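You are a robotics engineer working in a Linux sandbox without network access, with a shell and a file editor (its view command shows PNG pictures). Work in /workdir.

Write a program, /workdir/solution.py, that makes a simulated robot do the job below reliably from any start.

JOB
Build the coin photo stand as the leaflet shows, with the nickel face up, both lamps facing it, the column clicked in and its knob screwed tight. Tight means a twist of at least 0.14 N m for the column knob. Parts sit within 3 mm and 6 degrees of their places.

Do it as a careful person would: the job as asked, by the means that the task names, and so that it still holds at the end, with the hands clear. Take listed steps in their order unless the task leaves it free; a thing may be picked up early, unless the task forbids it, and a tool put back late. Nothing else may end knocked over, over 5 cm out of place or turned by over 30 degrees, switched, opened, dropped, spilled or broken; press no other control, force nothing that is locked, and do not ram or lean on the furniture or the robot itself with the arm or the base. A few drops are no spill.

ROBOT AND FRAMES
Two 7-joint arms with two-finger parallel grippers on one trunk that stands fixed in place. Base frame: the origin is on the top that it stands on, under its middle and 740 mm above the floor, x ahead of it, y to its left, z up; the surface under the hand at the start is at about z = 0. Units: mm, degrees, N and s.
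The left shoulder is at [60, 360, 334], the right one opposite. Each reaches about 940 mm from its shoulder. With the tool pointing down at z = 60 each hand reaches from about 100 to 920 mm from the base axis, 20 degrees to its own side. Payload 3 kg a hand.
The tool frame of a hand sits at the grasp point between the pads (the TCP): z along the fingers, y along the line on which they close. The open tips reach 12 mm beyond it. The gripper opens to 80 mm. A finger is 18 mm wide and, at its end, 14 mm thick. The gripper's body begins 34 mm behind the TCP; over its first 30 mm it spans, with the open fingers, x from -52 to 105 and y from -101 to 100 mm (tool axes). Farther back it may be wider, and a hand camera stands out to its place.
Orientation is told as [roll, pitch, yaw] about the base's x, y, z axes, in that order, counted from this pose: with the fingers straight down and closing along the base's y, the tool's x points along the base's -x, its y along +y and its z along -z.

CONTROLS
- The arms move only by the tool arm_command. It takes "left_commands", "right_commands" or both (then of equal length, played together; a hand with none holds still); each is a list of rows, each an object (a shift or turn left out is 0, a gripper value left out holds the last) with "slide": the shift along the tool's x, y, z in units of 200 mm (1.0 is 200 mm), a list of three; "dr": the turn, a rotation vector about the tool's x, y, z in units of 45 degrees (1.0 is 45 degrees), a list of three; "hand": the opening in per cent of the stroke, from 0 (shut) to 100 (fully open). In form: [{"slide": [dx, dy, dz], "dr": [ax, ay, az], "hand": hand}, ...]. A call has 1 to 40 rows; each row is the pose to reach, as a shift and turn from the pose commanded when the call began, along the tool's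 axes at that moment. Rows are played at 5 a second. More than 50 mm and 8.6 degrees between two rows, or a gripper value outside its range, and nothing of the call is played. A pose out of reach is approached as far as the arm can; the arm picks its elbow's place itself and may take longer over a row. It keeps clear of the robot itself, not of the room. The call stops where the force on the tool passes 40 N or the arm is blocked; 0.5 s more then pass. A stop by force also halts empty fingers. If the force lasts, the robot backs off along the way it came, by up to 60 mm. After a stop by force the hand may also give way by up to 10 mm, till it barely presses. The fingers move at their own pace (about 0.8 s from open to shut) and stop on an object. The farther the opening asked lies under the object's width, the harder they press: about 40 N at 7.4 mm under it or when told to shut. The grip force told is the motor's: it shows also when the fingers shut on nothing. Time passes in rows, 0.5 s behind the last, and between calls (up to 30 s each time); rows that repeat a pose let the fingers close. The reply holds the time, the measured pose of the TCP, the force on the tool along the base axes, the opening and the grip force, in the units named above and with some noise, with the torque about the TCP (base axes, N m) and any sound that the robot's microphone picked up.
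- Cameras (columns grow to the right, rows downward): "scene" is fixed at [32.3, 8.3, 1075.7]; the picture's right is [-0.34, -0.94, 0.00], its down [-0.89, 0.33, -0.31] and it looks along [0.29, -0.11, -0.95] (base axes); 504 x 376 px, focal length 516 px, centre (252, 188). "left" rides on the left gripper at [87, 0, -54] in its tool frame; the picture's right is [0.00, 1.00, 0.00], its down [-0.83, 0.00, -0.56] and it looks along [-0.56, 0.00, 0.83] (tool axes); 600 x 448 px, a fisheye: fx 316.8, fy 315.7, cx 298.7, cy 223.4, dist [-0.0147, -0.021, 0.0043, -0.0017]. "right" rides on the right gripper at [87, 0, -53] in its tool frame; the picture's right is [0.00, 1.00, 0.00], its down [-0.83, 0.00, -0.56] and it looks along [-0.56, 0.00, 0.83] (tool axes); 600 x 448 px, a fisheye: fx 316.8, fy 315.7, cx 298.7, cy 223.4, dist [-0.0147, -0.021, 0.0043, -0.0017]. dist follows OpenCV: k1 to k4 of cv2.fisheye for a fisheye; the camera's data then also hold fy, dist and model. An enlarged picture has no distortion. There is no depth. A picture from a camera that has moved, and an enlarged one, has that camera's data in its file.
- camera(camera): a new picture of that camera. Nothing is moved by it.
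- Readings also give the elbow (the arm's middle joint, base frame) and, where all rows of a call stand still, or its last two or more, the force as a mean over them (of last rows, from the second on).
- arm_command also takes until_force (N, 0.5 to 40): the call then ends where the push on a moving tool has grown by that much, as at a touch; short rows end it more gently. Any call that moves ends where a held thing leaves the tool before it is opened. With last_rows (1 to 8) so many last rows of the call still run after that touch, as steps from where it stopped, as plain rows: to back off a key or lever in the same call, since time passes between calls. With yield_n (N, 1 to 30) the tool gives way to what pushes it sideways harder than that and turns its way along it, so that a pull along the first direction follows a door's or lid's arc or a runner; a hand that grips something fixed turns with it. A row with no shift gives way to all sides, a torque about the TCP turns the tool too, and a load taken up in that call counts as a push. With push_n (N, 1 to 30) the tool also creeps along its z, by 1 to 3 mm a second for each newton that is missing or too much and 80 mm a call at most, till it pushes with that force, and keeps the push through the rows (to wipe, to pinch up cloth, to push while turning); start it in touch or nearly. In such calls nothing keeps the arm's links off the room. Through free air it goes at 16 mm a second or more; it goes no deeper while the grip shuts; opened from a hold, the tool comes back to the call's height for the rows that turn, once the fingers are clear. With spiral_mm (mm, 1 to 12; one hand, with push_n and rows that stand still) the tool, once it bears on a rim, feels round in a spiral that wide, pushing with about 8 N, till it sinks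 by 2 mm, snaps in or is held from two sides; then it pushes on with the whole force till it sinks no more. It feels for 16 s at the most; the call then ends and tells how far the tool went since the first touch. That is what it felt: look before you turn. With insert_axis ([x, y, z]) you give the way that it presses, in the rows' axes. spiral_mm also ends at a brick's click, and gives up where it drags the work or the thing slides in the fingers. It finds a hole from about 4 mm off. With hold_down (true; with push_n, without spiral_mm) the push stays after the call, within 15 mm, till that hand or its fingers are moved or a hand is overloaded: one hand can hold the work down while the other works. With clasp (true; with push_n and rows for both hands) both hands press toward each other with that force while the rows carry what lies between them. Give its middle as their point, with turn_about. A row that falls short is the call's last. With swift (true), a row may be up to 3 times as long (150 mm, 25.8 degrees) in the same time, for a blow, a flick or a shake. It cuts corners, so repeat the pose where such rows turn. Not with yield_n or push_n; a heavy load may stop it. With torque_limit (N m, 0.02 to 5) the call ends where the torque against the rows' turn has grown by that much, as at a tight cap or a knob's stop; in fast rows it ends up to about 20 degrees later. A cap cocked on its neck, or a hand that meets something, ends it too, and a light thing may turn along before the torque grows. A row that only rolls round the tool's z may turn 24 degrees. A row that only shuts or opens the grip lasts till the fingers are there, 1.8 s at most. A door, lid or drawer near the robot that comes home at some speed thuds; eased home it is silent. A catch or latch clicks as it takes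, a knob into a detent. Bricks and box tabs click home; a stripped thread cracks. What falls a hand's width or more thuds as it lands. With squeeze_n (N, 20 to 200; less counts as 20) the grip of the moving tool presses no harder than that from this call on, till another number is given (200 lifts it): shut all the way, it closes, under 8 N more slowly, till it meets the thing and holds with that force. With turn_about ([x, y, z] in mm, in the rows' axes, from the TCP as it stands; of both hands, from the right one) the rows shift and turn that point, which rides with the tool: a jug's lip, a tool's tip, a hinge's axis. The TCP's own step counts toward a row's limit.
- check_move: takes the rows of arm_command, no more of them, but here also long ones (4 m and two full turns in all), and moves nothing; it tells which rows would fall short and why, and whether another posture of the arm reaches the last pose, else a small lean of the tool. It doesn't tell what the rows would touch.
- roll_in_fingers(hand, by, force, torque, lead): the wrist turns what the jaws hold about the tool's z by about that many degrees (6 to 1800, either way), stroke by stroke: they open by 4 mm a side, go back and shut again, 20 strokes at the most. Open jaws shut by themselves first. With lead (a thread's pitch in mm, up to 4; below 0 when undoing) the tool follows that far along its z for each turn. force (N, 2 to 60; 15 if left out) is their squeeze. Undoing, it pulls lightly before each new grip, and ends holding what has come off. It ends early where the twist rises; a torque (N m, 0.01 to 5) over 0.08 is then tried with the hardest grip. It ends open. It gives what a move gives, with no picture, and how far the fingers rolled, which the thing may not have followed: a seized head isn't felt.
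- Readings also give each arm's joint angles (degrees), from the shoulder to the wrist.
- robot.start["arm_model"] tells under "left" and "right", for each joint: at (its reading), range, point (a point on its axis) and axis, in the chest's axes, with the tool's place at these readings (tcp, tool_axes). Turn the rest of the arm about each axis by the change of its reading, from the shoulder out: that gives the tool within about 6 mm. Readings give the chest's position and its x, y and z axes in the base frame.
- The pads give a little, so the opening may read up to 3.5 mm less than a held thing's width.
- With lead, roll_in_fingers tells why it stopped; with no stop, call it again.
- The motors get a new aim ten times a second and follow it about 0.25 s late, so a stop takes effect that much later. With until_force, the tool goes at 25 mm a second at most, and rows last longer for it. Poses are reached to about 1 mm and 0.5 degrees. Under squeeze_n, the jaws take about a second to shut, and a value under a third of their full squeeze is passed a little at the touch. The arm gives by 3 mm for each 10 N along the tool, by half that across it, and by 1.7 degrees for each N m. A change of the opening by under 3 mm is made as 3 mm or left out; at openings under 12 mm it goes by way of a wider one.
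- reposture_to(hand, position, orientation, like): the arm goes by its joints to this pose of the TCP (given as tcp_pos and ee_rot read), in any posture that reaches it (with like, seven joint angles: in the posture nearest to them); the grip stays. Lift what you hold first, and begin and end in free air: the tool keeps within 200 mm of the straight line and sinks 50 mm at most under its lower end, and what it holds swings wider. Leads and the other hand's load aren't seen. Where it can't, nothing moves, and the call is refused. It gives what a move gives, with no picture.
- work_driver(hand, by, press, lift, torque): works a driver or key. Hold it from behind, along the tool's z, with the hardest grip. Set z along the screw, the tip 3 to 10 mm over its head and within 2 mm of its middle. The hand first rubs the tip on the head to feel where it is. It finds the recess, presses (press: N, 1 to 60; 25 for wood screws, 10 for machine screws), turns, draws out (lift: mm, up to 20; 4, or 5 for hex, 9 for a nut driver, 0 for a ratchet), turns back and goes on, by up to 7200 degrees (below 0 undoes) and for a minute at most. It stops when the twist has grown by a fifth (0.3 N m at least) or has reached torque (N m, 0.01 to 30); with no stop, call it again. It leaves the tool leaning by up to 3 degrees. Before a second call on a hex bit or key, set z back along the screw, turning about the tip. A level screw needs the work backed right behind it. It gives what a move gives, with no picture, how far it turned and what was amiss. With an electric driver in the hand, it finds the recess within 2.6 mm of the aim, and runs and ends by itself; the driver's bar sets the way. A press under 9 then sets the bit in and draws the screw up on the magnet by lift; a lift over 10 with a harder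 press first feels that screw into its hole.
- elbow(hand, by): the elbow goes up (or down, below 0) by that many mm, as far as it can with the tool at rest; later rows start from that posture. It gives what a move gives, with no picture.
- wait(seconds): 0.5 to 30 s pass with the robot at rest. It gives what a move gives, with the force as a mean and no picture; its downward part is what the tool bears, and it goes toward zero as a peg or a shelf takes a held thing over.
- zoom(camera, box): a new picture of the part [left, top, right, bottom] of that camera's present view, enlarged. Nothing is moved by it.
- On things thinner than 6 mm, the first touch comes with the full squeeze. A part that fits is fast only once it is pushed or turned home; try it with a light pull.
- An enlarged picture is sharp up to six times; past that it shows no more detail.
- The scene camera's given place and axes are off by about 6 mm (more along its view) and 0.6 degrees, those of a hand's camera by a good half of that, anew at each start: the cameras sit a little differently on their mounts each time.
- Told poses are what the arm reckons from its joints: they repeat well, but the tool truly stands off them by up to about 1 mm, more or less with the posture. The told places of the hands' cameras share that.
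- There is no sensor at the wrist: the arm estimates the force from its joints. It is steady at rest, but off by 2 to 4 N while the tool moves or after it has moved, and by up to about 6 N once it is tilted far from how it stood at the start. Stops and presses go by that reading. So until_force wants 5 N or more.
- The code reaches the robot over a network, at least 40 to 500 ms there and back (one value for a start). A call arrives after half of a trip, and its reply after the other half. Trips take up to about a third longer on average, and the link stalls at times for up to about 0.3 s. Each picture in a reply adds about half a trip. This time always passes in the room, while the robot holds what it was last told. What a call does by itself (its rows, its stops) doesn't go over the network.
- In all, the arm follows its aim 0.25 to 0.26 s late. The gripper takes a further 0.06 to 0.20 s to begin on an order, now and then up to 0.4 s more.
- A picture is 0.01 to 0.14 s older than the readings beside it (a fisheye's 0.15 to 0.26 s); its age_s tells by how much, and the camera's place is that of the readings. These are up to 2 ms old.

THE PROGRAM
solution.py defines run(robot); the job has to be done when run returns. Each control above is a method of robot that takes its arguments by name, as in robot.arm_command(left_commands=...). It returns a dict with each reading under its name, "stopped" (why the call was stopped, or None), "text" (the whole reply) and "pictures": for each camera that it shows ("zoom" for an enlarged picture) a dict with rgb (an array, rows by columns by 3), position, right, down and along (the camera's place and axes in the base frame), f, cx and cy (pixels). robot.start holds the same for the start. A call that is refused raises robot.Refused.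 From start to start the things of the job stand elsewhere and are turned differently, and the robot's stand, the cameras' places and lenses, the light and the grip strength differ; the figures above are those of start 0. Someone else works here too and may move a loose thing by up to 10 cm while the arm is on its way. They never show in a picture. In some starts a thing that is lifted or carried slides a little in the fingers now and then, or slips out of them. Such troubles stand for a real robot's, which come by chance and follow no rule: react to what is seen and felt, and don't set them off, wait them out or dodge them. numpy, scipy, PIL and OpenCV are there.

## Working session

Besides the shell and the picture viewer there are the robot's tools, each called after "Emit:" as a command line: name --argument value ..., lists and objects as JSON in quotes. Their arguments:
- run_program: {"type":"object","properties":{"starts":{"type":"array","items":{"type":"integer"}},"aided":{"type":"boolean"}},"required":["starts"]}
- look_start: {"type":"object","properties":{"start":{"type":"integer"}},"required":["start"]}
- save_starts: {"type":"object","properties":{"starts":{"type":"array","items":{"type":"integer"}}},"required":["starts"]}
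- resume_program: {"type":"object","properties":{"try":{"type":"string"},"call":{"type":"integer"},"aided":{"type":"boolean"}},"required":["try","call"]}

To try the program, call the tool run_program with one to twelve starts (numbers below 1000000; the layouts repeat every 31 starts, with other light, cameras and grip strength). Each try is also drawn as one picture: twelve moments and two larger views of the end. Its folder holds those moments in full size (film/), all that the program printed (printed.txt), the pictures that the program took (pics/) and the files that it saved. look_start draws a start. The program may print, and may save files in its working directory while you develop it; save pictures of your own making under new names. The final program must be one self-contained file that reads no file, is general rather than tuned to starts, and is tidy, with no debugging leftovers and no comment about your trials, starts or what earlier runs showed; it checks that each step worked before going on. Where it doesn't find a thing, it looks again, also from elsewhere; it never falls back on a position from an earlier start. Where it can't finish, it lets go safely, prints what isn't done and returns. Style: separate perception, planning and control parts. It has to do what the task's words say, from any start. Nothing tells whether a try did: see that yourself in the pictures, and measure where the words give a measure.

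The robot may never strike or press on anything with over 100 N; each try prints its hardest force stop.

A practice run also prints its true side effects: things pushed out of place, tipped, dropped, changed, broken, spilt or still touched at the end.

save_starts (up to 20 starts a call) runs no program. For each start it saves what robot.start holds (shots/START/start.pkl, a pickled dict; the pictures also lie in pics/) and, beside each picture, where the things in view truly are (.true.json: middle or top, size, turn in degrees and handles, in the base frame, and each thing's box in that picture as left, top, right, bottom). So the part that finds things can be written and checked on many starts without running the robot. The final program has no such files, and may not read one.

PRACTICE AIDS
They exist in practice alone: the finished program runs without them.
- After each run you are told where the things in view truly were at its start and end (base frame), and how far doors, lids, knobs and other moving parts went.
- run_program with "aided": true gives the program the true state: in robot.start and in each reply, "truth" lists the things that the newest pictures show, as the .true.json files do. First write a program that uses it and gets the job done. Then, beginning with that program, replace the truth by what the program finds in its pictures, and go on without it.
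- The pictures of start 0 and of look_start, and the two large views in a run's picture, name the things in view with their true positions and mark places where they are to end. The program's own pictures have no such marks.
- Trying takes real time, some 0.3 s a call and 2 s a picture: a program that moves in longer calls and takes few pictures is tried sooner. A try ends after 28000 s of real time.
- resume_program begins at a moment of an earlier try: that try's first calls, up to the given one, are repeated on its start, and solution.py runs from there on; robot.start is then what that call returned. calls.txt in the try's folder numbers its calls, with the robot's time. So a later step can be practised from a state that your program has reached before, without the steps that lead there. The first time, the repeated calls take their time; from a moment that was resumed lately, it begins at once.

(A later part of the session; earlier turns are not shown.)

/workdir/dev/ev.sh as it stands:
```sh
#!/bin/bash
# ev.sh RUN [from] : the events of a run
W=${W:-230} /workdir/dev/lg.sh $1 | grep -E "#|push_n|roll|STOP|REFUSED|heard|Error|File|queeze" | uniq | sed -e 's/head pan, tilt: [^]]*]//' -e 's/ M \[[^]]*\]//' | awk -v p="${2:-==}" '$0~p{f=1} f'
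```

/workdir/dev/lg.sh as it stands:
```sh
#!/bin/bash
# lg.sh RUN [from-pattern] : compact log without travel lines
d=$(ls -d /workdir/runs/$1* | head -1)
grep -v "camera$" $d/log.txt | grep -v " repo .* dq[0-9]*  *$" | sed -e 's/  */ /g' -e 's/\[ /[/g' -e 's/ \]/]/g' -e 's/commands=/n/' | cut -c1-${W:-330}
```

Emit:
run_program --starts '[4,5,6,11,14,0]'

```text
start 4: the program ran to its end; ended at 1090 s after 565 calls; force stops 0; side effects: none; picture: runs/023_start4/film.png
truly, at the start (base frame, mm): photo stand base middle [365.0, -139.0, 20.0], turned -95.0 degrees; coin stage middle [275.0, 40.0, 18.0], turned -90.0 degrees; nickel capsule middle [202.0, 227.0, 5.0], turned -147.0 degrees; diffuser tube middle [350.0, 24.0, 28.0], turned -146.0 degrees; plug-in lamp middle [339.0, 258.0, 8.0], turned -40.0 degrees; plug-in lamp middle [427.0, 147.0, 44.0], turned -178.0 degrees; height spacer middle [264.0, -316.0, 46.0], turned -173.0 degrees; camera arm middle [205.0, -335.0, 16.0], turned 4.0 degrees; macro camera middle [355.0, -445.0, 49.0], turned 6.0 degrees; square column middle [405.0, -355.0, 80.0], turned -90.0 degrees; column knob middle [284.0, -510.0, 18.0], turned -13.0 degrees; photo stand leaflet middle [612.0, -205.0, 133.0], turned -78.0 degrees; camera parts board middle [335.0, -420.0, 14.0], turned -90.0 degrees; stage parts board middle [335.0, 95.0, 11.0], turned -90.0 degrees
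truly, at the end (base frame, mm): photo stand base middle [365.0, -139.0, 20.0], turned -95.0 degrees; coin stage middle [343.0, -138.0, 28.0], turned -142.0 degrees; nickel capsule middle [343.0, -138.0, 39.0], turned -148.0 degrees; diffuser tube middle [342.0, -138.0, 44.0], turned 148.0 degrees; plug-in lamp middle [348.0, -71.0, 46.0], turned -5.0 degrees; plug-in lamp middle [337.0, -203.0, 46.0], turned 175.0 degrees; height spacer middle [418.0, -144.0, 78.0], turned -5.0 degrees; camera arm middle [378.0, -140.0, 123.0], turned -95.0 degrees; macro camera middle [341.0, -137.0, 126.0], turned 18.0 degrees; square column middle [418.0, -143.0, 79.0], turned 175.0 degrees; column knob middle [417.0, -143.0, 147.0], turned -60.0 degrees
The stand is built.

start 5: the program ran to its end; ended at 1925 s after 1240 calls; force stops 0; side effects: none; picture: runs/023_start5/film.png
truly, at the start (base frame, mm): photo stand base middle [378.0, 44.0, 20.0], turned -92.0 degrees; coin stage middle [268.0, 280.0, 18.0], turned 84.0 degrees; nickel capsule middle [261.0, 438.0, 5.0], turned 32.0 degrees; diffuser tube middle [343.0, 261.0, 28.0], turned -19.0 degrees; plug-in lamp middle [227.0, 356.0, 44.0], turned -53.0 degrees; plug-in lamp middle [440.0, 283.0, 44.0], turned -83.0 degrees; height spacer middle [326.0, -133.0, 46.0], turned 0.0 degrees; camera arm middle [214.0, -140.0, 18.0], turned -89.0 degrees; macro camera middle [523.0, -325.0, 19.0], turned 118.0 degrees; square column middle [406.0, -155.0, 80.0], turned -90.0 degrees; column knob middle [156.0, -246.0, 10.0], turned -58.0 degrees; photo stand leaflet middle [583.0, 75.0, 133.0], turned -90.0 degrees; camera parts board middle [336.0, -220.0, 14.0], turned -90.0 degrees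; stage parts board middle [335.0, 295.0, 11.0], turned -90.0 degrees
truly, at the end (base frame, mm): photo stand base middle [378.0, 44.0, 20.0], turned -92.0 degrees; coin stage middle [356.0, 45.0, 28.0], turned 172.0 degrees; nickel capsule middle [356.0, 45.0, 39.0], turned 46.0 degrees; diffuser tube middle [356.0, 45.0, 44.0], turned 175.0 degrees; plug-in lamp middle [357.0, 111.0, 46.0], turned 0.0 degrees; plug-in lamp middle [354.0, -21.0, 46.0], turned 178.0 degrees; height spacer middle [433.0, 43.0, 78.0], turned -2.0 degrees; camera arm middle [393.0, 43.0, 125.0], turned -91.0 degrees; macro camera middle [570.0, -260.0, 41.0], turned -86.0 degrees; column knob middle [433.0, 43.0, 146.0], turned 77.0 degrees
Stopped: a step failed too often. Not done: macro camera.

start 6: the program ran to its end; ended at 703 s after 485 calls; force stops 0; side effects: none; picture: runs/023_start6/film.png
truly, at the start (base frame, mm): photo stand base middle [304.0, -153.0, 20.0], turned 160.0 degrees; coin stage middle [250.0, 12.0, 18.0], turned -44.0 degrees; nickel capsule middle [221.0, 149.0, 11.0], turned -37.0 degrees; diffuser tube middle [349.0, 87.0, 28.0], turned 140.0 degrees; plug-in lamp middle [277.0, 240.0, 36.0], turned -146.0 degrees; plug-in lamp middle [518.0, 132.0, 18.0], turned 151.0 degrees; height spacer middle [455.0, -278.0, 16.0], turned -46.0 degrees; camera arm middle [297.0, -354.0, 18.0], turned 60.0 degrees; macro camera middle [329.0, -500.0, 49.0], turned 20.0 degrees; square column middle [412.0, -375.0, 80.0], turned -93.0 degrees; column knob middle [211.0, -479.0, 17.0], turned 62.0 degrees; photo stand leaflet middle [627.0, -149.0, 133.0], turned -77.0 degrees; camera parts board middle [339.0, -437.0, 14.0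], turned -93.0 degrees; stage parts board middle [335.0, 95.0, 11.0], turned -90.0 degrees
truly, at the end (base frame, mm): photo stand base middle [304.0, -153.0, 20.0], turned 160.0 degrees; coin stage middle [311.0, -132.0, 28.0], turned 131.0 degrees; nickel capsule middle [311.0, -133.0, 39.0], turned 82.0 degrees; diffuser tube middle [311.0, -132.0, 44.0], turned -75.0 degrees; plug-in lamp middle [249.0, -110.0, 46.0], turned 70.0 degrees; plug-in lamp middle [373.0, -155.0, 46.0], turned -110.0 degrees; height spacer middle [285.0, -205.0, 78.0], turned -20.0 degrees; camera arm middle [298.0, -167.0, 124.0], turned 160.0 degrees; macro camera middle [329.0, -500.0, 49.0], turned 20.0 degrees; square column middle [285.0, -205.0, 78.0], turned 160.0 degrees; column knob middle [211.0, -479.0, 17.0], turned 62.0 degrees; camera parts board middle [339.0, -437.0, 14.0], turned -93.0 degrees
CRASH .., 2] + 0.5) for layer in (0, 1))
                      ~~~~~^^^^^^^^^^^^
TypeError: 'int' object is not subscriptable

start 11: the program ran to its end; ended at 799 s after 519 calls; force stops 0; side effects: none; picture: runs/023_start11/film.png
truly, at the start (base frame, mm): photo stand base middle [324.0, -67.0, 20.0], turned -161.0 degrees; coin stage middle [306.0, 128.0, 18.0], turned -177.0 degrees; nickel capsule middle [294.0, 289.0, 13.0], turned -174.0 degrees; diffuser tube middle [385.0, 140.0, 28.0], turned -90.0 degrees; plug-in lamp middle [219.0, 332.0, 36.0], turned -104.0 degrees; plug-in lamp middle [392.0, 359.0, 18.0], turned 97.0 degrees; height spacer middle [400.0, -379.0, 46.0], turned -76.0 degrees; camera arm middle [271.0, -280.0, 18.0], turned -74.0 degrees; macro camera middle [332.0, -423.0, 49.0], turned 47.0 degrees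; square column middle [403.0, -253.0, 80.0], turned -91.0 degrees; column knob middle [235.0, -418.0, 18.0], turned 80.0 degrees; photo stand leaflet middle [611.0, -95.0, 133.0], turned -89.0 degrees; camera parts board middle [331.0, -317.0, 14.0], turned -91.0 degrees; stage parts board middle [335.0, 195.0, 11.0], turned -90.0 degrees
truly, at the end (base frame, mm): photo stand base middle [323.0, -68.0, 20.0], turned -161.0 degrees; coin stage middle [316.0, -46.0, 28.0], turned 143.0 degrees; nickel capsule middle [316.0, -47.0, 39.0], turned -96.0 degrees; diffuser tube middle [317.0, -47.0, 44.0], turned 95.0 degrees; plug-in lamp middle [379.0, -25.0, 46.0], turned -71.0 degrees; plug-in lamp middle [254.0, -69.0, 46.0], turned 109.0 degrees; height spacer middle [342.0, -119.0, 78.0], turned -161.0 degrees; camera arm middle [329.0, -82.0, 125.0], turned -161.0 degrees; macro camera middle [317.0, -48.0, 130.0], turned 52.0 degrees; column knob middle [342.0, -120.0, 146.0], turned -4.0 degrees
The stand is built.

start 14: the program ran to its end; ended at 843 s after 518 calls; force stops 0; side effects: none; picture: runs/023_start14/film.png
truly, at the start (base frame, mm): photo stand base middle [373.0, 33.0, 20.0], turned 92.0 degrees; coin stage middle [296.0, 255.0, 18.0], turned 56.0 degrees; nickel capsule middle [233.0, 429.0, 5.0], turned 75.0 degrees; diffuser tube middle [396.0, 225.0, 28.0], turned 43.0 degrees; plug-in lamp middle [340.0, 379.0, 44.0], turned 176.0 degrees; plug-in lamp middle [434.0, 387.0, 44.0], turned -12.0 degrees; height spacer middle [509.0, -205.0, 16.0], turned -47.0 degrees; camera arm middle [233.0, -140.0, 18.0], turned -95.0 degrees; macro camera middle [339.0, -409.0, 19.0], turned 150.0 degrees;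 square column middle [405.0, -155.0, 80.0], turned -90.0 degrees; column knob middle [249.0, -292.0, 18.0], turned -56.0 degrees; photo stand leaflet middle [612.0, 109.0, 133.0], turned -90.0 degrees; stage parts board middle [335.0, 295.0, 11.0], turned -90.0 degrees; camera parts board middle [335.0, -220.0, 14.0], turned -90.0 degrees
truly, at the end (base frame, mm): photo stand base middle [373.0, 33.0, 20.0], turned 92.0 degrees; coin stage middle [395.0, 35.0, 28.0], turned -46.0 degrees; nickel capsule middle [395.0, 34.0, 39.0], turned 139.0 degrees; diffuser tube middle [395.0, 34.0, 44.0], turned -149.0 degrees; plug-in lamp middle [392.0, 100.0, 46.0], turned 2.0 degrees; plug-in lamp middle [397.0, -32.0, 46.0], turned -178.0 degrees; height spacer middle [319.0, 31.0, 78.0], turned -88.0 degrees; camera arm middle [360.0, 32.0, 123.0], turned 92.0 degrees; macro camera middle [397.0, 34.0, 126.0], turned 104.0 degrees; square column middle [319.0, 31.0, 79.0], turned 2.0 degrees; column knob middle [320.0, 31.0, 147.0], turned -97.0 degrees; coin sorter leaflet middle [679.0, 110.0, 893.0], turned -90.0 degrees
The stand is built.

start 0: the program ran to its end; ended at 1876 s after 1369 calls; force stops 0; side effects: none; picture: runs/023_start0/film.png
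truly, at the start (base frame, mm): photo stand base middle [362.0, -76.0, 20.0], turned -87.0 degrees; coin stage middle [228.0, 153.0, 18.0], turned 175.0 degrees; nickel capsule middle [299.0, 314.0, 9.0], turned -93.0 degrees; diffuser tube middle [404.0, 166.0, 28.0], turned -100.0 degrees; plug-in lamp middle [228.0, 292.0, 44.0], turned 4.0 degrees; plug-in lamp middle [493.0, 266.0, 18.0], turned -126.0 degrees; height spacer middle [431.0, -261.0, 46.0], turned -142.0 degrees; camera arm middle [238.0, -264.0, 18.0], turned -75.0 degrees; macro camera middle [326.0, -432.0, 49.0], turned 90.0 degrees; square column middle [386.0, -262.0, 80.0], turned -89.0 degrees; column knob middle [258.0, -388.0, 18.0], turned -123.0 degrees; photo stand leaflet middle [609.0, 52.0, 133.0], turned -98.0 degrees; camera parts board middle [318.0, -329.0, 14.0], turned -89.0 degrees; stage parts board middle [335.0, 195.0, 11.0], turned -90.0 degrees
truly, at the end (base frame, mm): photo stand base middle [362.0, -75.0, 20.0], turned -87.0 degrees; coin stage middle [340.0, -77.0, 28.0], turned 178.0 degrees; nickel capsule middle [340.0, -77.0, 39.0], turned -90.0 degrees; diffuser tube middle [340.0, -76.0, 44.0], turned 127.0 degrees; plug-in lamp middle [344.0, -143.0, 46.0], turned -177.0 degrees; plug-in lamp middle [337.0, -11.0, 46.0], turned 3.0 degrees; height spacer middle [417.0, -73.0, 78.0], turned -177.0 degrees; camera arm middle [377.0, -74.0, 124.0], turned -87.0 degrees; macro camera middle [326.0, -432.0, 49.0], turned 90.0 degrees; square column middle [417.0, -73.0, 78.0], turned -87.0 degrees; column knob middle [551.0, -281.0, 10.0], turned -91.0 degrees
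Stopped: a step failed too often. Not done: knob, macro camera.
```

```bash
cd /workdir && for s in 4 14 11; do echo "=========== $s"; W=210 dev/ev.sh 023_start$s "== column" | grep -vE "^ # (inspect|miss|base)" | head -70; done
```

```text
=========== 4
 # == column 0
 # plan left 2.79 tilts 0.02 0.05 seat
306 t501 arm_ l n4 queeze_n=70 [406.3 -353.7 124.4] [0. -0. -89.] w 20.1 g 43.1 F [-0.7 0.7 1.] 
 # held 0.68 [-0.05 0.76 0.58 0.21 -0.01 -0.14]
 # held 0.68 [0.22 -0.14 0.25 -0.07 -0.06 -0.13]
322 t525 arm_ l n8 il_force=11 [420.3 -143.8 123.8] [0. -0. 175.] w 20.1 g 43.3 F [0.5 1.2 2.3] STOP 
 # down [0.51 0.11 0.37 -0.02 -0.07 0.21]
324 t529 arm_ l n8 push_n=30 [420.7 -144.5 122.5] [-0. -0. 175.] w 20.1 g 43.4 F [-5.7 9.5 28.7] heard: snap
 # == spacer 0
 # plan left 3.87 tilts 0.0 0.02 seat
341 t555 arm_ l n4 queeze_n=40.0 [264.4 -315.6 85.] [0. -0. -174.] w 31.0 g 43.4 F [-0.3 0.6 0.3] 
 # held 0.86 [-1.03 0.03 2.07 0.1 0.38 0.]
 # held 0.86 [-0.14 -0.04 0.04 0.03 -0.06 -0.01]
358 t585 arm_ l n23 il_force=11 [419.7 -144. 118.6] [0. -0. -5.] w 31.0 g 43.5 F [0.1 1.3 0.5] STOP 
 # down [0.38 -0.14 -1.21 -0.12 0.15 -0.27]
 # seated 0.78 [0.02 0.34 -1.78 -0.18 0.02 0.02]
 # == camera arm 0
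 # plan left 18.77 tilts 44.9 45.0 [550. 120. 0.]
391 t649 arm_ l n4 queeze_n=40.0 [201.5 -275.3 23.3] [-10. 44. 80.] w 45.0 g 43.0 F [-1.1 0.4 4.] 
 # held 0.34 [2.67 -1.54 -2.09 1.22 -3.18 0.3]
407 t677 arm_ l n6 il_force=9 [575.6 173.8 19.1] [2. 48. 64.] w 44.3 g 39.7 F [-0.8 0.3 0.4] STOP 
 # down [0.32 -0.36 3.3 0.12 0.1 -0.01]
 # == camera arm 1
 # plan left 2.29 tilts 0.01 0.03 seat
423 t701 arm_ l n4 queeze_n=40.0 [560.2 139.1 14.7] [-0. 0. -112.] w 43.4 g 42.7 F [0.3 0. 1.3] 
 # held 0.77 [-1.36 0.86 0.53 0.01 -0.57 0.42]
 # held 0.74 [-0.14 0.05 0.32 -0.03 0.11 -0.03]
440 t725 arm_ l n9 il_force=9 [402.2 -142.7 148.2] [-0. 1. 176.] w 43.4 g 43.0 F [-1. 0. 0.3] STOP 
 # down [0.43 -0.58 17.39 0.2 -0.06 -0.04]
442 t730 arm_ l n13 push_n=14.0 [402.2 -142. 129.5] [-0. 1. 175.] w 43.4 g 43.0 F [-7.9 3.8 14.4] 
 # held 0.76 [0.28 -0.26 -0.31 0.01 0.1 -0.]
 # gap [0. -0.5 -1.14 0.3 -0.05 -0.04]
 # seated 0.82 [-0.15 -0.18 -2.44 2.47 -0.02 -0.02]
 # == knob 0
 # plan right 6.27 tilts 0.01 0.04 seat
470 t775 arm_ r n4 queeze_n=40.0 [284.8 -511.1 23.4] [-0. 0. 45.] w 32.9 g 43.5 F [1.8 -0.6 1.6] 
475 reposture_to REFUSED it found no way there; nothing moved {'position': [603.0, -329.0, 250.0], 'orientation': [-12.0, -30.0, 7.0], 'like': [23.0, -1.0, -23.0, 142.0, -49.0, 12.0, 42.0]}
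476 # check every row is in reach
 # held 0.68 [-0.33 -1.48 -0.24 -0.04 -0.48 0.]
 # held 0.66 [-0.04 0.11 -0.02 -0.07 -0.22 -0.]
491 t803 arm_ r n9 il_force=9 [420.4 -143.7 162.7] [-0. 1. -5.] w 32.9 g 42.1 F [2.3 0.2 1.5] STOP 
 # down [0.26 0.24 12.41 0.11 -0.2 -0.01]
493 t807 arm_ r n9 push_n=14.0 [419.7 -144.2 156.6] [-0. 1. -5.] w 32.9 g 42.7 F [-1.9 -3.4 12.7] 
 # held 0.67 [0.76 -0.08 -0.45 -0.01 -0.01 -0.]
 # gap [-1.14 -0.4 6.76 0.12 -0.21 -0.01]
498 t878 roll r by=1800 force=20 torque=0.22 lead=1.0 [419.8 -143.9 154.8] [-0. 0. -65.] w 51.1 g 0.0 F [2.9 0. 0.7] fingers rolled: 960.0 strokes: 6
499 t945 roll r by=1800 force=20 torque=0.22 lead=1.0 [419.8 -144.2 151.2] [-1. 0. -66.] w 51.1 g 0.0 F [2.4 -0.5 0.6] fingers rolled: 900.0 strokes: 6
500 t984 roll r by=1800 force=20 torque=0.22 lead=1.0 [419.6 -144. 150.6] [1. 0. 45.] w 51.5 g 0.1 F [0.9 -0.5 0.2] STOP fingers rolled: 287.0 strokes: 4 stopped: the twist at the wrist ros
 # == macro camera 0
 # plan right 5.32 tilts 15.0 15.0 seat
518 t1018 arm_ r n4 queeze_n=40.0 [355.6 -445.5 72.6] [-0. 15. -15.] w 40.0 g 42.9 F [2.1 -0.7 1.2] 
 # held 0.68 [-0.52 -1.33 0.45 -0.19 0. -0.05]
 # guide 0.67 [0.31 0.56 -0.32 0.23 -0.01 -1.1]
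 # held 0.7 [0.44 -0.16 -0.05 -0.06 0.02 -0.02]
 # guide 0.72 [0.05 0.59 -0.71 0.54 0.04 -0.92]
535 t1043 arm_ r n11 il_force=11 [344. -136.3 153.] [-0. 15. -5.] w 40.0 g 43.2 F [1.8 -0.7 0.4] STOP heard: pop
 # down [0.06 0.59 -0.97 0.24 -0.06 -0.25]
 # seated 0.61 [0.71 0.23 -5.28 0.93 -3.78 0.]
 # seated 0.52 [1.81 -0.56 -3.42 -0.91 -5.02 0.]
 # == review 0
 # seated 0.68 [-0.56 0.38 -0.65 -0.19 0.31 0.]
 # seated 0.69 [0.64 -0.16 -1.04 0.44 0.13 -0.8]
 # seated 0.58 [-0.03 0.7 -0.35 -0.29 0.55 1.09]
 # real time 1130.44 cpu 95.25
=========== 14
 # == column 0
 # plan left 1.44 tilts 0.01 0.02 seat
320 t431 arm_ l n4 queeze_n=70 [405.4 -155.1 123.5] [-0. -0. -90.] w 19.9 g 38.6 F [-0.2 0.1 0.9] 
 # held 0.71 [-0.17 0.19 0.63 0.23 -0.17 0.02]
 # held 0.74 [0.22 -0.11 -0.09 0.07 0.01 0.01]
336 t449 arm_ l n8 il_force=11 [318.6 30.8 122.9] [0. 0. 2.] w 19.9 g 39.0 F [-1.9 2.5 3.7] STOP 
 # down [0.54 -0.54 0.58 -0.07 -0.04 0.01]
338 t453 arm_ l n8 push_n=30 [318.2 31.3 121.6] [0. -0. 2.] w 19.9 g 38.9 F [-7.2 9.6 29.5] heard: snap
 # == spacer 0
 # plan left 15.39 tilts 14.99 74.99 seat
355 t473 arm_ l n4 queeze_n=40.0 [485.1 -215.7 28.8] [0. -15. 23.] w 31.5 g 38.8 F [1.2 1. 0.3] 
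 # held 0.76 [-2.12 0.06 1.23 -0.12 -2.05 -0.03]
 # held 0.76 [-0.13 0.2 -0.1 0.01 0. 0.04]
372 t497 arm_ l n23 il_force=11 [318.4 18.3 105.7] [-0. 77. -88.] w 31.5 g 39.1 F [-1.2 2.5 0.] STOP 
 # down [-0.43 0.13 -1.76 0.1 -0.15 0.06]
 # seated 0.85 [-0.25 0.24 -2.21 0.09 0.03 0.21]
 # == camera arm 0
 # plan left 1.95 tilts 0.04 0.02 seat
394 t524 arm_ l n4 queeze_n=40.0 [255.3 -142.5 22.7] [-0. 0. -5.] w 43.6 g 38.9 F [0. 0.9 0.5] 
 # held 0.71 [-0.45 0.15 0.25 -0.06 -0.03 0.05]
 # held 0.72 [0.3 -0.02 -0. -0.07 -0.05 0.1]
412 t548 arm_ l n5 il_force=11 [336. 31.9 129.9] [-0. 0. -178.] w 43.6 g 39.3 F [-0.2 1.8 0.9] STOP 
 # down [0.28 -0.02 -0.47 0.01 0.03 -0.2]
 # seated 0.81 [0.36 0.74 -2.44 2.77 0.01 0.06]
 # == knob 0
 # plan left 3.11 tilts 0.0 0.01 seat
432 t569 arm_ l n4 queeze_n=40.0 [249.6 -291.5 23.3] [-0. 0. -120.] w 32.9 g 39.5 F [-1.6 1.4 0.] 
 # held 0.75 [0.52 0.03 0.09 0.35 -0.7 0.]
 # held 0.76 [0.24 -0.1 -0.11 0.03 0.17 0.]
447 t585 arm_ l n9 il_force=9 [318. 31.7 156.9] [0. 1. -163.] w 32.9 g 39.4 F [-1. 1.1 1.3] STOP 
 # down [-0.4 -0.31 6.39 -0.1 0.17 0.19]
449 t652 roll l by=1800 force=20 torque=0.22 lead=1.0 [317.7 31.4 153.3] [0. 0. 127.] w 51.3 g 0.0 F [-1.2 0.9 -0.8] fingers rolled: 970.0 strokes: 6
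450 t718 roll l by=1800 force=20 torque=0.22 lead=1.0 [317.9 31.5 150.6] [0. 0. 126.] w 51.1 g 0.0 F [-0.4 0. 0.] fingers rolled: 900.0 strokes: 6
451 t755 roll l by=1800 force=20 torque=0.22 lead=1.0 [317.6 31.4 149.7] [0. 0. -111.] w 51.6 g 0.2 F [-0.4 0.5 1.] STOP fingers rolled: 286.0 strokes: 4 stopped: the twist at the wrist ro
 # == macro camera 0
 # plan right 14.51 tilts 17.81 75.01 seat
472 t786 arm_ r n4 queeze_n=40.0 [339.4 -434.1 31.] [15. -9. 81.] w 38.5 g 39.5 F [0.6 0.7 3.4] 
 # held 0.66 [-0.87 -0.83 0.9 -0.09 -0.46 -0.35]
 # guide 0.78 [0.87 -0.39 -0.08 -0.1 -0.15 -0.36]
 # held 0.64 [0.09 0.12 -0.22 0.04 -2.23 0.22]
 # guide 0.8 [1.15 -0. -0.15 -0.15 -0.19 -0.16]
490 t809 arm_ r n11 il_force=11 [397.5 44.4 155.4] [-0. 78. 76.] w 38.5 g 39.2 F [-0.1 0. 0.4] STOP heard: pop
 # down [-0.29 -0.06 -1.28 0.03 0.04 -0.17]
 # seated 0.62 [-0.03 1.94 -3.69 4.85 0.53 0.01]
 # == review 0
 # seated 0.65 [0.16 -0.65 0.58 0.16 0.02 -0.]
 # seated 0.63 [1.07 -0.16 -0.61 0.51 -0.08 -0.43]
 # seated 0.67 [0.25 0.45 0.49 0.05 0.14 0.38]
 # real time 929.03 cpu 76.67
=========== 11
 # == column 0
 # plan left 1.52 tilts 0.01 0.01 seat
297 t380 arm_ l n4 queeze_n=70 [402.3 -252. 123.9] [0. 0. -1.] w 20.0 g 32.1 F [0.5 -0.8 2.6] 
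 # held 0.61 [0.18 0.64 0.24 0.1 -0.67 -0.03]
 # held 0.65 [0.16 0.3 0.2 -0.02 -0.11 -0.01]
313 t399 arm_ l n8 il_force=11 [341.6 -119. 123.] [0. 1. -161.] w 20.0 g 31.9 F [0.2 0.8 0.5] STOP 
 # down [-0.06 -0.23 0.36 0.1 -0.04 -0.02]
315 t402 arm_ l n8 push_n=30 [342.7 -119.1 121.9] [0. 1. -161.] w 20.0 g 32.4 F [-1. 7.6 28.1] heard: snap
 # == spacer 0
 # plan left 5.49 tilts 14.99 15.01 seat
333 t423 arm_ l n4 queeze_n=40.0 [400.5 -378.7 84.8] [0. -15. -76.] w 31.5 g 32.0 F [0.4 0.1 2.] 
 # held 0.81 [-0.36 0.63 0.41 -0.08 -0.07 -0.04]
 # held 0.81 [-0.1 0.01 -0.43 0.02 0.02 -0.04]
350 t446 arm_ l n23 il_force=11 [342. -119.6 116.7] [0. -15. -161.] w 31.5 g 31.8 F [0.3 -1.1 2.] STOP 
 # down [0.32 0.1 -0.8 -0.08 -0.19 -0.03]
 # seated 0.82 [0.05 0.04 -1.69 0.05 0.5 -0.05]
 # == camera arm 0
 # plan left 2.1 tilts 0.01 0.05 seat
371 t470 arm_ l n4 queeze_n=40.0 [291.9 -273.7 22.7] [0. 0. 15.] w 43.7 g 32.1 F [0.5 0.4 3.3] 
 # held 0.74 [-0.86 0.56 1.15 0.17 -0.1 0.06]
 # held 0.73 [-0.02 0.02 -0.12 0.12 -0.01 0.07]
388 t488 arm_ l n4 il_force=11 [335.5 -102.2 129.9] [0. 0. -71.] w 43.7 g 32.1 F [0.6 0.7 1.4] STOP 
 # down [-0.1 0.52 -0.81 0.01 0.01 0.03]
 # seated 0.8 [0.12 1.18 -2.42 2.6 -0.09 -0.1]
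 # == knob 0
 # plan left 11.03 tilts 15.0 15.0 [550. 240. 0.]
408 t518 arm_ l n4 queeze_n=40.0 [236.8 -416.2 22.5] [0. -15. -150.] w 32.7 g 31.8 F [-0.3 -1.4 -0.5] 
 # held 0.71 [0.88 0.29 -0.56 -0.06 -2.76 0.02]
421 t536 arm_ l n6 il_force=9 [551.7 240.8 14.8] [0. -12. -165.] w 32.4 g 31.6 F [0.2 -1.7 3.8] STOP 
 # down [-0.26 0.33 0.2 0.06 0.14 0.2]
 # == knob 1
 # plan left 3.22 tilts 0.0 0.02 seat
441 t558 arm_ l n4 queeze_n=40.0 [550.5 240.7 15.] [-0. 0. -0.] w 33.1 g 32.4 F [0.8 -1.5 2.3] 
 # held 0.73 [0.22 0.38 -0.1 -0.1 -0.52 0.]
 # held 0.72 [-0.36 0.09 0.26 -0.03 -0.08 -0.]
458 t576 arm_ l n9 il_force=9 [342. -119.3 156.6] [-0. 1. -71.] w 33.1 g 32.5 F [-0.8 1. 0.1] STOP 
 # down [-0.36 0.61 6.41 0.13 -0.1 0.13]
460 t644 roll l by=1800 force=20 torque=0.22 lead=1.0 [341.6 -118.6 154.5] [0. -1. 78.] w 51.1 g 0.0 F [0.4 -2.1 1.] fingers rolled: 1110.0 strokes: 7
461 t708 roll l by=1800 force=20 torque=0.22 lead=1.0 [342.1 -119.1 152.9] [-1. -1. 78.] w 50.6 g 0.1 F [-1.3 0.5 1.4] fingers rolled: 900.0 strokes: 6
462 t733 roll l by=1800 force=20 torque=0.22 lead=1.0 [341.8 -119.5 151.5] [-1. 1. 162.] w 50.6 g 0.1 F [1.8 0.1 0.8] STOP fingers rolled: 135.0 strokes: 3 stopped: the twist at the wrist ros
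 # == macro camera 0
 # plan left 4.52 tilts 15.02 15.0 seat
478 t752 arm_ l n4 queeze_n=40.0 [333.1 -422.9 71.6] [0. -15. -75.] w 39.3 g 32.5 F [0.3 1.2 -0.2] 
 # held 0.73 [-0.45 0.33 0.68 0.07 -0.44 -0.02]
 # guide 0.72 [-0.47 0.83 -0.72 0.5 -0.1 -0.47]
 # held 0.72 [0.1 0.14 -0.2 0.05 0.06 -0.01]
 # guide 0.81 [-0.55 1.13 -1.28 0.86 -0.14 -0.51]
495 t772 arm_ l n11 il_force=11 [317. -48.1 153.2] [0. -15. -71.] w 39.3 g 32.0 F [0.5 0.3 1.9] STOP 
 # down [0.11 0.27 -0.4 -0.01 -0.19 -0.28]
 # seated 0.69 [0.35 -0.23 -0.97 -0.04 -0.95 -0.]
 # == review 0
 # seated 0.85 [0.45 0.29 -0.37 0.04 0.18 -0.]
 # seated 0.73 [-0.47 0.67 -0.73 0.37 0.18 1.79]
 # seated 0.66 [0.24 -0.54 -0.32 -0.26 0.01 -0.59]
 # real time 949.92 cpu 79.22
```

```bash
cd /workdir && for s in 6 0; do echo "=========== $s"; W=190 dev/ev.sh 023_start$s "== knob" | grep -vE "^ # (miss|base)" | head -90; done
```

```text
=========== 6
 # == knob 0
 # plan right 24.02 tilts 24.79 15.0 [470. -240. 0.]
 # inspect 0.46 [2.37 0.98 1.9]
 # SETBACK the knob is not where it was
 # == knob 1
 File "solution.py", line 2251, in run
 File "solution.py", line 2200, in run
 File "solution.py", line 1961, in build
 File "solution.py", line 1979, in find_what_is_needed
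 File "solution.py", line 1929, in find_again
 File "solution.py", line 1842, in search
 File "solution.py", line 805, in find
 File "solution.py", line 690, in colour_seeds
 File "solution.py", line 690, in <genexpr>
TypeError: 'int' object is not subscriptable
 # real time 780.33 cpu 147.48
=========== 0
 # == knob 0
 # inspect 0.66 [-0.21 0.39 -0.07]
 # plan left 13.8 tilts 45.0 45.0 [550. -280. 0.]
 # inspect 0.76 [0.61 0.37 -0.05]
461 t601 arm_ l n4 queeze_n=40.0 [259.3 -384.2 27.1] [0. 45. 75.] w 32.3 g 39.6 F [0.2 -2.8 -0.5] 
466 reposture_to REFUSED it found no way there; nothing moved {'position': [546.0, -281.0, 107.0], 'orientation': [0.0, 45.0, -165.0], 'like': [71.0, 63.0, -19.0, 64.0, -36.0, 51.0, -79.0]}
467 # check every row is in reach
473 t618 arm_ l n4 [541.5 -282.1 102.2] [4. 43. -159.] q [62,61,-4,63,-49,55,-71] w 0.0 g 0.1 F [-1.6 -2.2 -1.9] STOP stopped in row 4 (left hand): the held thing left th
 # SETBACK the knob is not where it was
 # == knob 1
 # found knob 0.6 [524.43 -237.48 12.59] [0.02 -0.03 1.]
 # inspect 0.65 [0.79 -0.17 4.44]
 # plan left 2.68 tilts 0.0 0.03 seat
 # inspect 0.55 [-4.29 -3.42 -0.24]
503 t662 arm_ l n4 queeze_n=40.0 [521.3 -241.3 22.6] [0. 0. 45.] w 32.0 g 39.7 F [0.4 -1.4 0.9] 
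 # held 0.55 [-5.02 -0.71 3.74 0.03 3.01 0.]
 # held 0.54 [-0.58 0.37 1.02 -0.21 -1.5 0.01]
519 t678 arm_ l n9 il_force=9 [412.3 -73.5 171.9] [-0. -2. 3.] w 32.0 g 40.0 F [-1.4 -2.7 0.2] STOP 
 # down [0.53 -0.23 17.34 0.09 -0.18 -0.08]
521 t682 arm_ l n11 push_n=14.0 [412.9 -74.1 171.8] [-0. -2. 3.] w 32.0 g 39.4 F [-3.3 -1.6 13.4] 
 # held 0.55 [-1. 0.14 1.38 -0.06 -1.42 0.01]
 # gap [2.81 -0.91 16.07 -0.14 -1.9 -0.08]
526 t701 arm_ l n8 push_n=14.0 piral_mm=3 [412.7 -76.9 171.8] [-0. -2. 2.] w 32.0 g 39.8 F [1.7 -1.6 5.8] the left tool went since the first touch: [-0.3, -2.8, 0.0]
 # held 0.53 [-0.16 -0.13 0.57 0.05 -1.19 0.01]
 # gap [2.81 -3.79 15.63 -0.01 -2.89 -0.98]
 # held 0.54 [-0.39 -0.06 0.05 -0.07 -0.4 -0.]
 # held 0.53 [0.15 0.29 -0.34 -0.08 0. -0.]
542 t713 arm_ l n8 il_force=9 [409.8 -73.6 172.3] [-0. 2. 4.] w 32.0 g 40.2 F [-0.6 -1.4 -0.9] STOP 
 # down [-1.42 0.12 15.96 0.14 0.41 0.66]
544 t717 arm_ l n10 push_n=14.0 [410.2 -74.2 172.1] [-0. 2. 4.] w 32.0 g 40.3 F [-4.1 2.1 14.5] 
 # held 0.54 [0.02 -0.08 0.07 0.04 -0.26 0.]
 # gap [-0.51 -0.92 15.68 0.02 -0.36 0.77]
549 t736 arm_ l n8 push_n=14.0 piral_mm=3 [410.5 -77.6 172.2] [-0. 2. 2.] w 32.0 g 39.8 F [3. -0.3 6.] the left tool went since the first touch: [-0.3, -3.0, 0.0]
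 # held 0.53 [0.37 -0.12 0.61 0.01 -0.56 0.]
 # gap [-1.08 -4.62 15.33 -0.1 -0.82 -0.43]
 # held 0.52 [-0.37 -0.06 -0.15 -0.01 -0.24 0.]
 # held 0.53 [0.15 0.11 0.01 -0.09 0.3 -0.01]
565 t748 arm_ l n9 il_force=9 [411. -74.1 172.] [-0. 3. 3.] w 32.0 g 40.2 F [-1.8 -1.6 -0.3] STOP 
 # down [-0.03 -0.51 15.19 0.3 0.25 -0.04]
567 t751 arm_ l n10 push_n=14.0 [412. -74.5 172.2] [-0. 2. 3.] w 32.0 g 40.0 F [-4.1 -0.3 13.1] 
 # held 0.54 [-0.21 0.08 0.02 0.09 -0.3 0.01]
 # gap [1.69 -1.09 15.43 0.02 -0.36 -0.03]
572 t770 arm_ l n8 push_n=14.0 piral_mm=3 [412.3 -77. 172.2] [-0. 2. 2.] w 32.0 g 39.9 F [2.5 -0.8 5.8] the left tool went since the first touch: [-0.2, -2.5, 0.0]
 # held 0.52 [0.23 -0.06 0.04 -0.11 -0.02 -0.]
 # gap [1.06 -3.8 15.54 0.12 -0.68 -0.93]
 # SETBACK the knob doesn't go in
 # == knob 2
 # held 0.53 [-0.03 0.23 -0.18 0.06 0.13 0.]
 # held 0.53 [-0.56 -0.38 1.88 0.13 2.04 -0.01]
590 t786 arm_ l n7 il_force=9 [506. -245.8 24.7] [-0. 1. 45.] w 32.0 g 40.1 F [-1.1 0. 0.2] STOP 
 # down [0.74 0.25 1.5 0.12 -0.01 -0.01]
 # inspect 0.57 [-1.15 -0.84 3.72]
 # plan left 2.33 tilts 3.62 0.01 seat
 # inspect 0.53 [0.21 0.14 -0.56]
606 t803 arm_ l n4 queeze_n=40.0 [508.6 -240.9 19.1] [-1. -3. 24.] w 33.0 g 39.7 F [-1.4 -2.3 -0.2] 
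 # held 0.57 [-0.94 -0.32 0.64 -0.1 4.91 0.01]
 # held 0.56 [-0.04 0.47 -0.21 -0.11 0.02 0.01]
624 t824 arm_ l n9 il_force=9 [417.6 -72.6 168.6] [-0. -5. -177.] w 33.0 g 40.0 F [-0.3 -1. 0.5] STOP 
 # down [-0.13 0.02 17.43 0.06 0.03 -0.03]
626 t828 arm_ l n11 push_n=14.0 [418.5 -73.1 168.3] [0. -5. -177.] w 33.0 g 39.6 F [-1.7 -0.6 13.5] 
 # held 0.54 [0.36 -0.47 -0.11 -0. 0.43 -0.]
 # gap [-1.63 0.25 17.2 0.26 0.66 -0.01]
631 t847 arm_ l n8 push_n=14.0 piral_mm=3 [422. -73. 168.4] [-0. -5. -178.] w 33.0 g 40.0 F [-1.4 4. 9.3] the left tool went since the first touch: [3.3, 0.1, -0.1]
 # held 0.55 [0.19 0.36 -0.14 0.04 0.33 -0.]
 # gap [-5.27 0.97 17.42 -0.07 0.89 -1.04]
 # held 0.54 [-0.62 -0.25 0.08 -0.01 -0.61 0.]
 # held 0.54 [0.2 -0.06 0.41 0.06 -0.22 -0.]
647 t858 arm_ l n9 il_force=9 [416.8 -73.2 168.4] [0. -5. -176.] w 32.6 g 38.2 F [-0.8 -1.3 1.1] STOP 
 # down [0.78 0.63 17.1 0.28 -0.13 0.93]
649 t862 arm_ l n11 push_n=14.0 [417.5 -74. 168.3] [0. -5. -176.] w 32.6 g 38.6 F [-2.1 1. 13.] 
 # held 0.54 [-0.1 0.04 -0.27 0.12 0.42 -0.01]
 # gap [-0.07 1.6 17.27 0.25 0.49 0.94]
654 t881 arm_ l n8 push_n=14.0 piral_mm=3 [420.6 -73.9 168.1] [0. -5. -177.] w 32.6 g 38.1 F [-0.1 1.1 7.4] the left tool went since the first touch: [3.1, 0.4, -0.1]
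 # held 0.54 [0.21 -0.1 -0.06 0.13 0.41 -0.01]
 # gap [-3.39 1.51 17.11 0.22 0.89 0.15]
 # held 0.53 [0.1 -0.17 -0.1 0.17 0.15 -0.02]
 # held 0.53 [-0.31 0.45 -0.21 0.09 0.05 -0.01]
670 t892 arm_ l n9 il_force=9 [417.4 -73.2 168.1] [0. -6. -176.] w 32.6 g 37.8 F [-0.3 -2.4 1.1] STOP 
 # down [0.17 0.35 17.29 -0.43 0.18 0.95]
672 t896 arm_ l n11 push_n=14.0 [418.3 -73.9 168.2] [0. -6. -176.] w 32.6 g 38.8 F [-1.2 0.2 13.2] 
 # held 0.54 [-0.24 0.16 0.26 0.12 0.04 -0.01]
 # gap [-0.81 1.6 17.15 -0.35 0.52 0.97]
677 t915 arm_ l n8 push_n=14.0 piral_mm=3 [417.7 -77.9 167.9] [0. -6. -177.] w 32.6 g 37.3 F [2.1 -0.1 6.1] the left tool went since the first touch: [-0.7, -3.4, -0.1]
 # held 0.54 [0. -0.54 -0.07 0.1 1.17 0.]
 # gap [0.05 4.8 16.9 -0.36 1.69 0.08]
 # SETBACK the knob doesn't go in
 # == knob 3
 # held 0.54 [0.71 -0.18 -0.34 0.2 0.52 -0.02]
 # held 0.55 [-0.99 0.29 0.34 -0.08 -0.64 0.]
697 t936 arm_ l n6 il_force=9 [509.6 -240.9 18.9] [1. -8. 45.] w 32.6 g 37.2 F [0.3 0.5 0.5] STOP 
```

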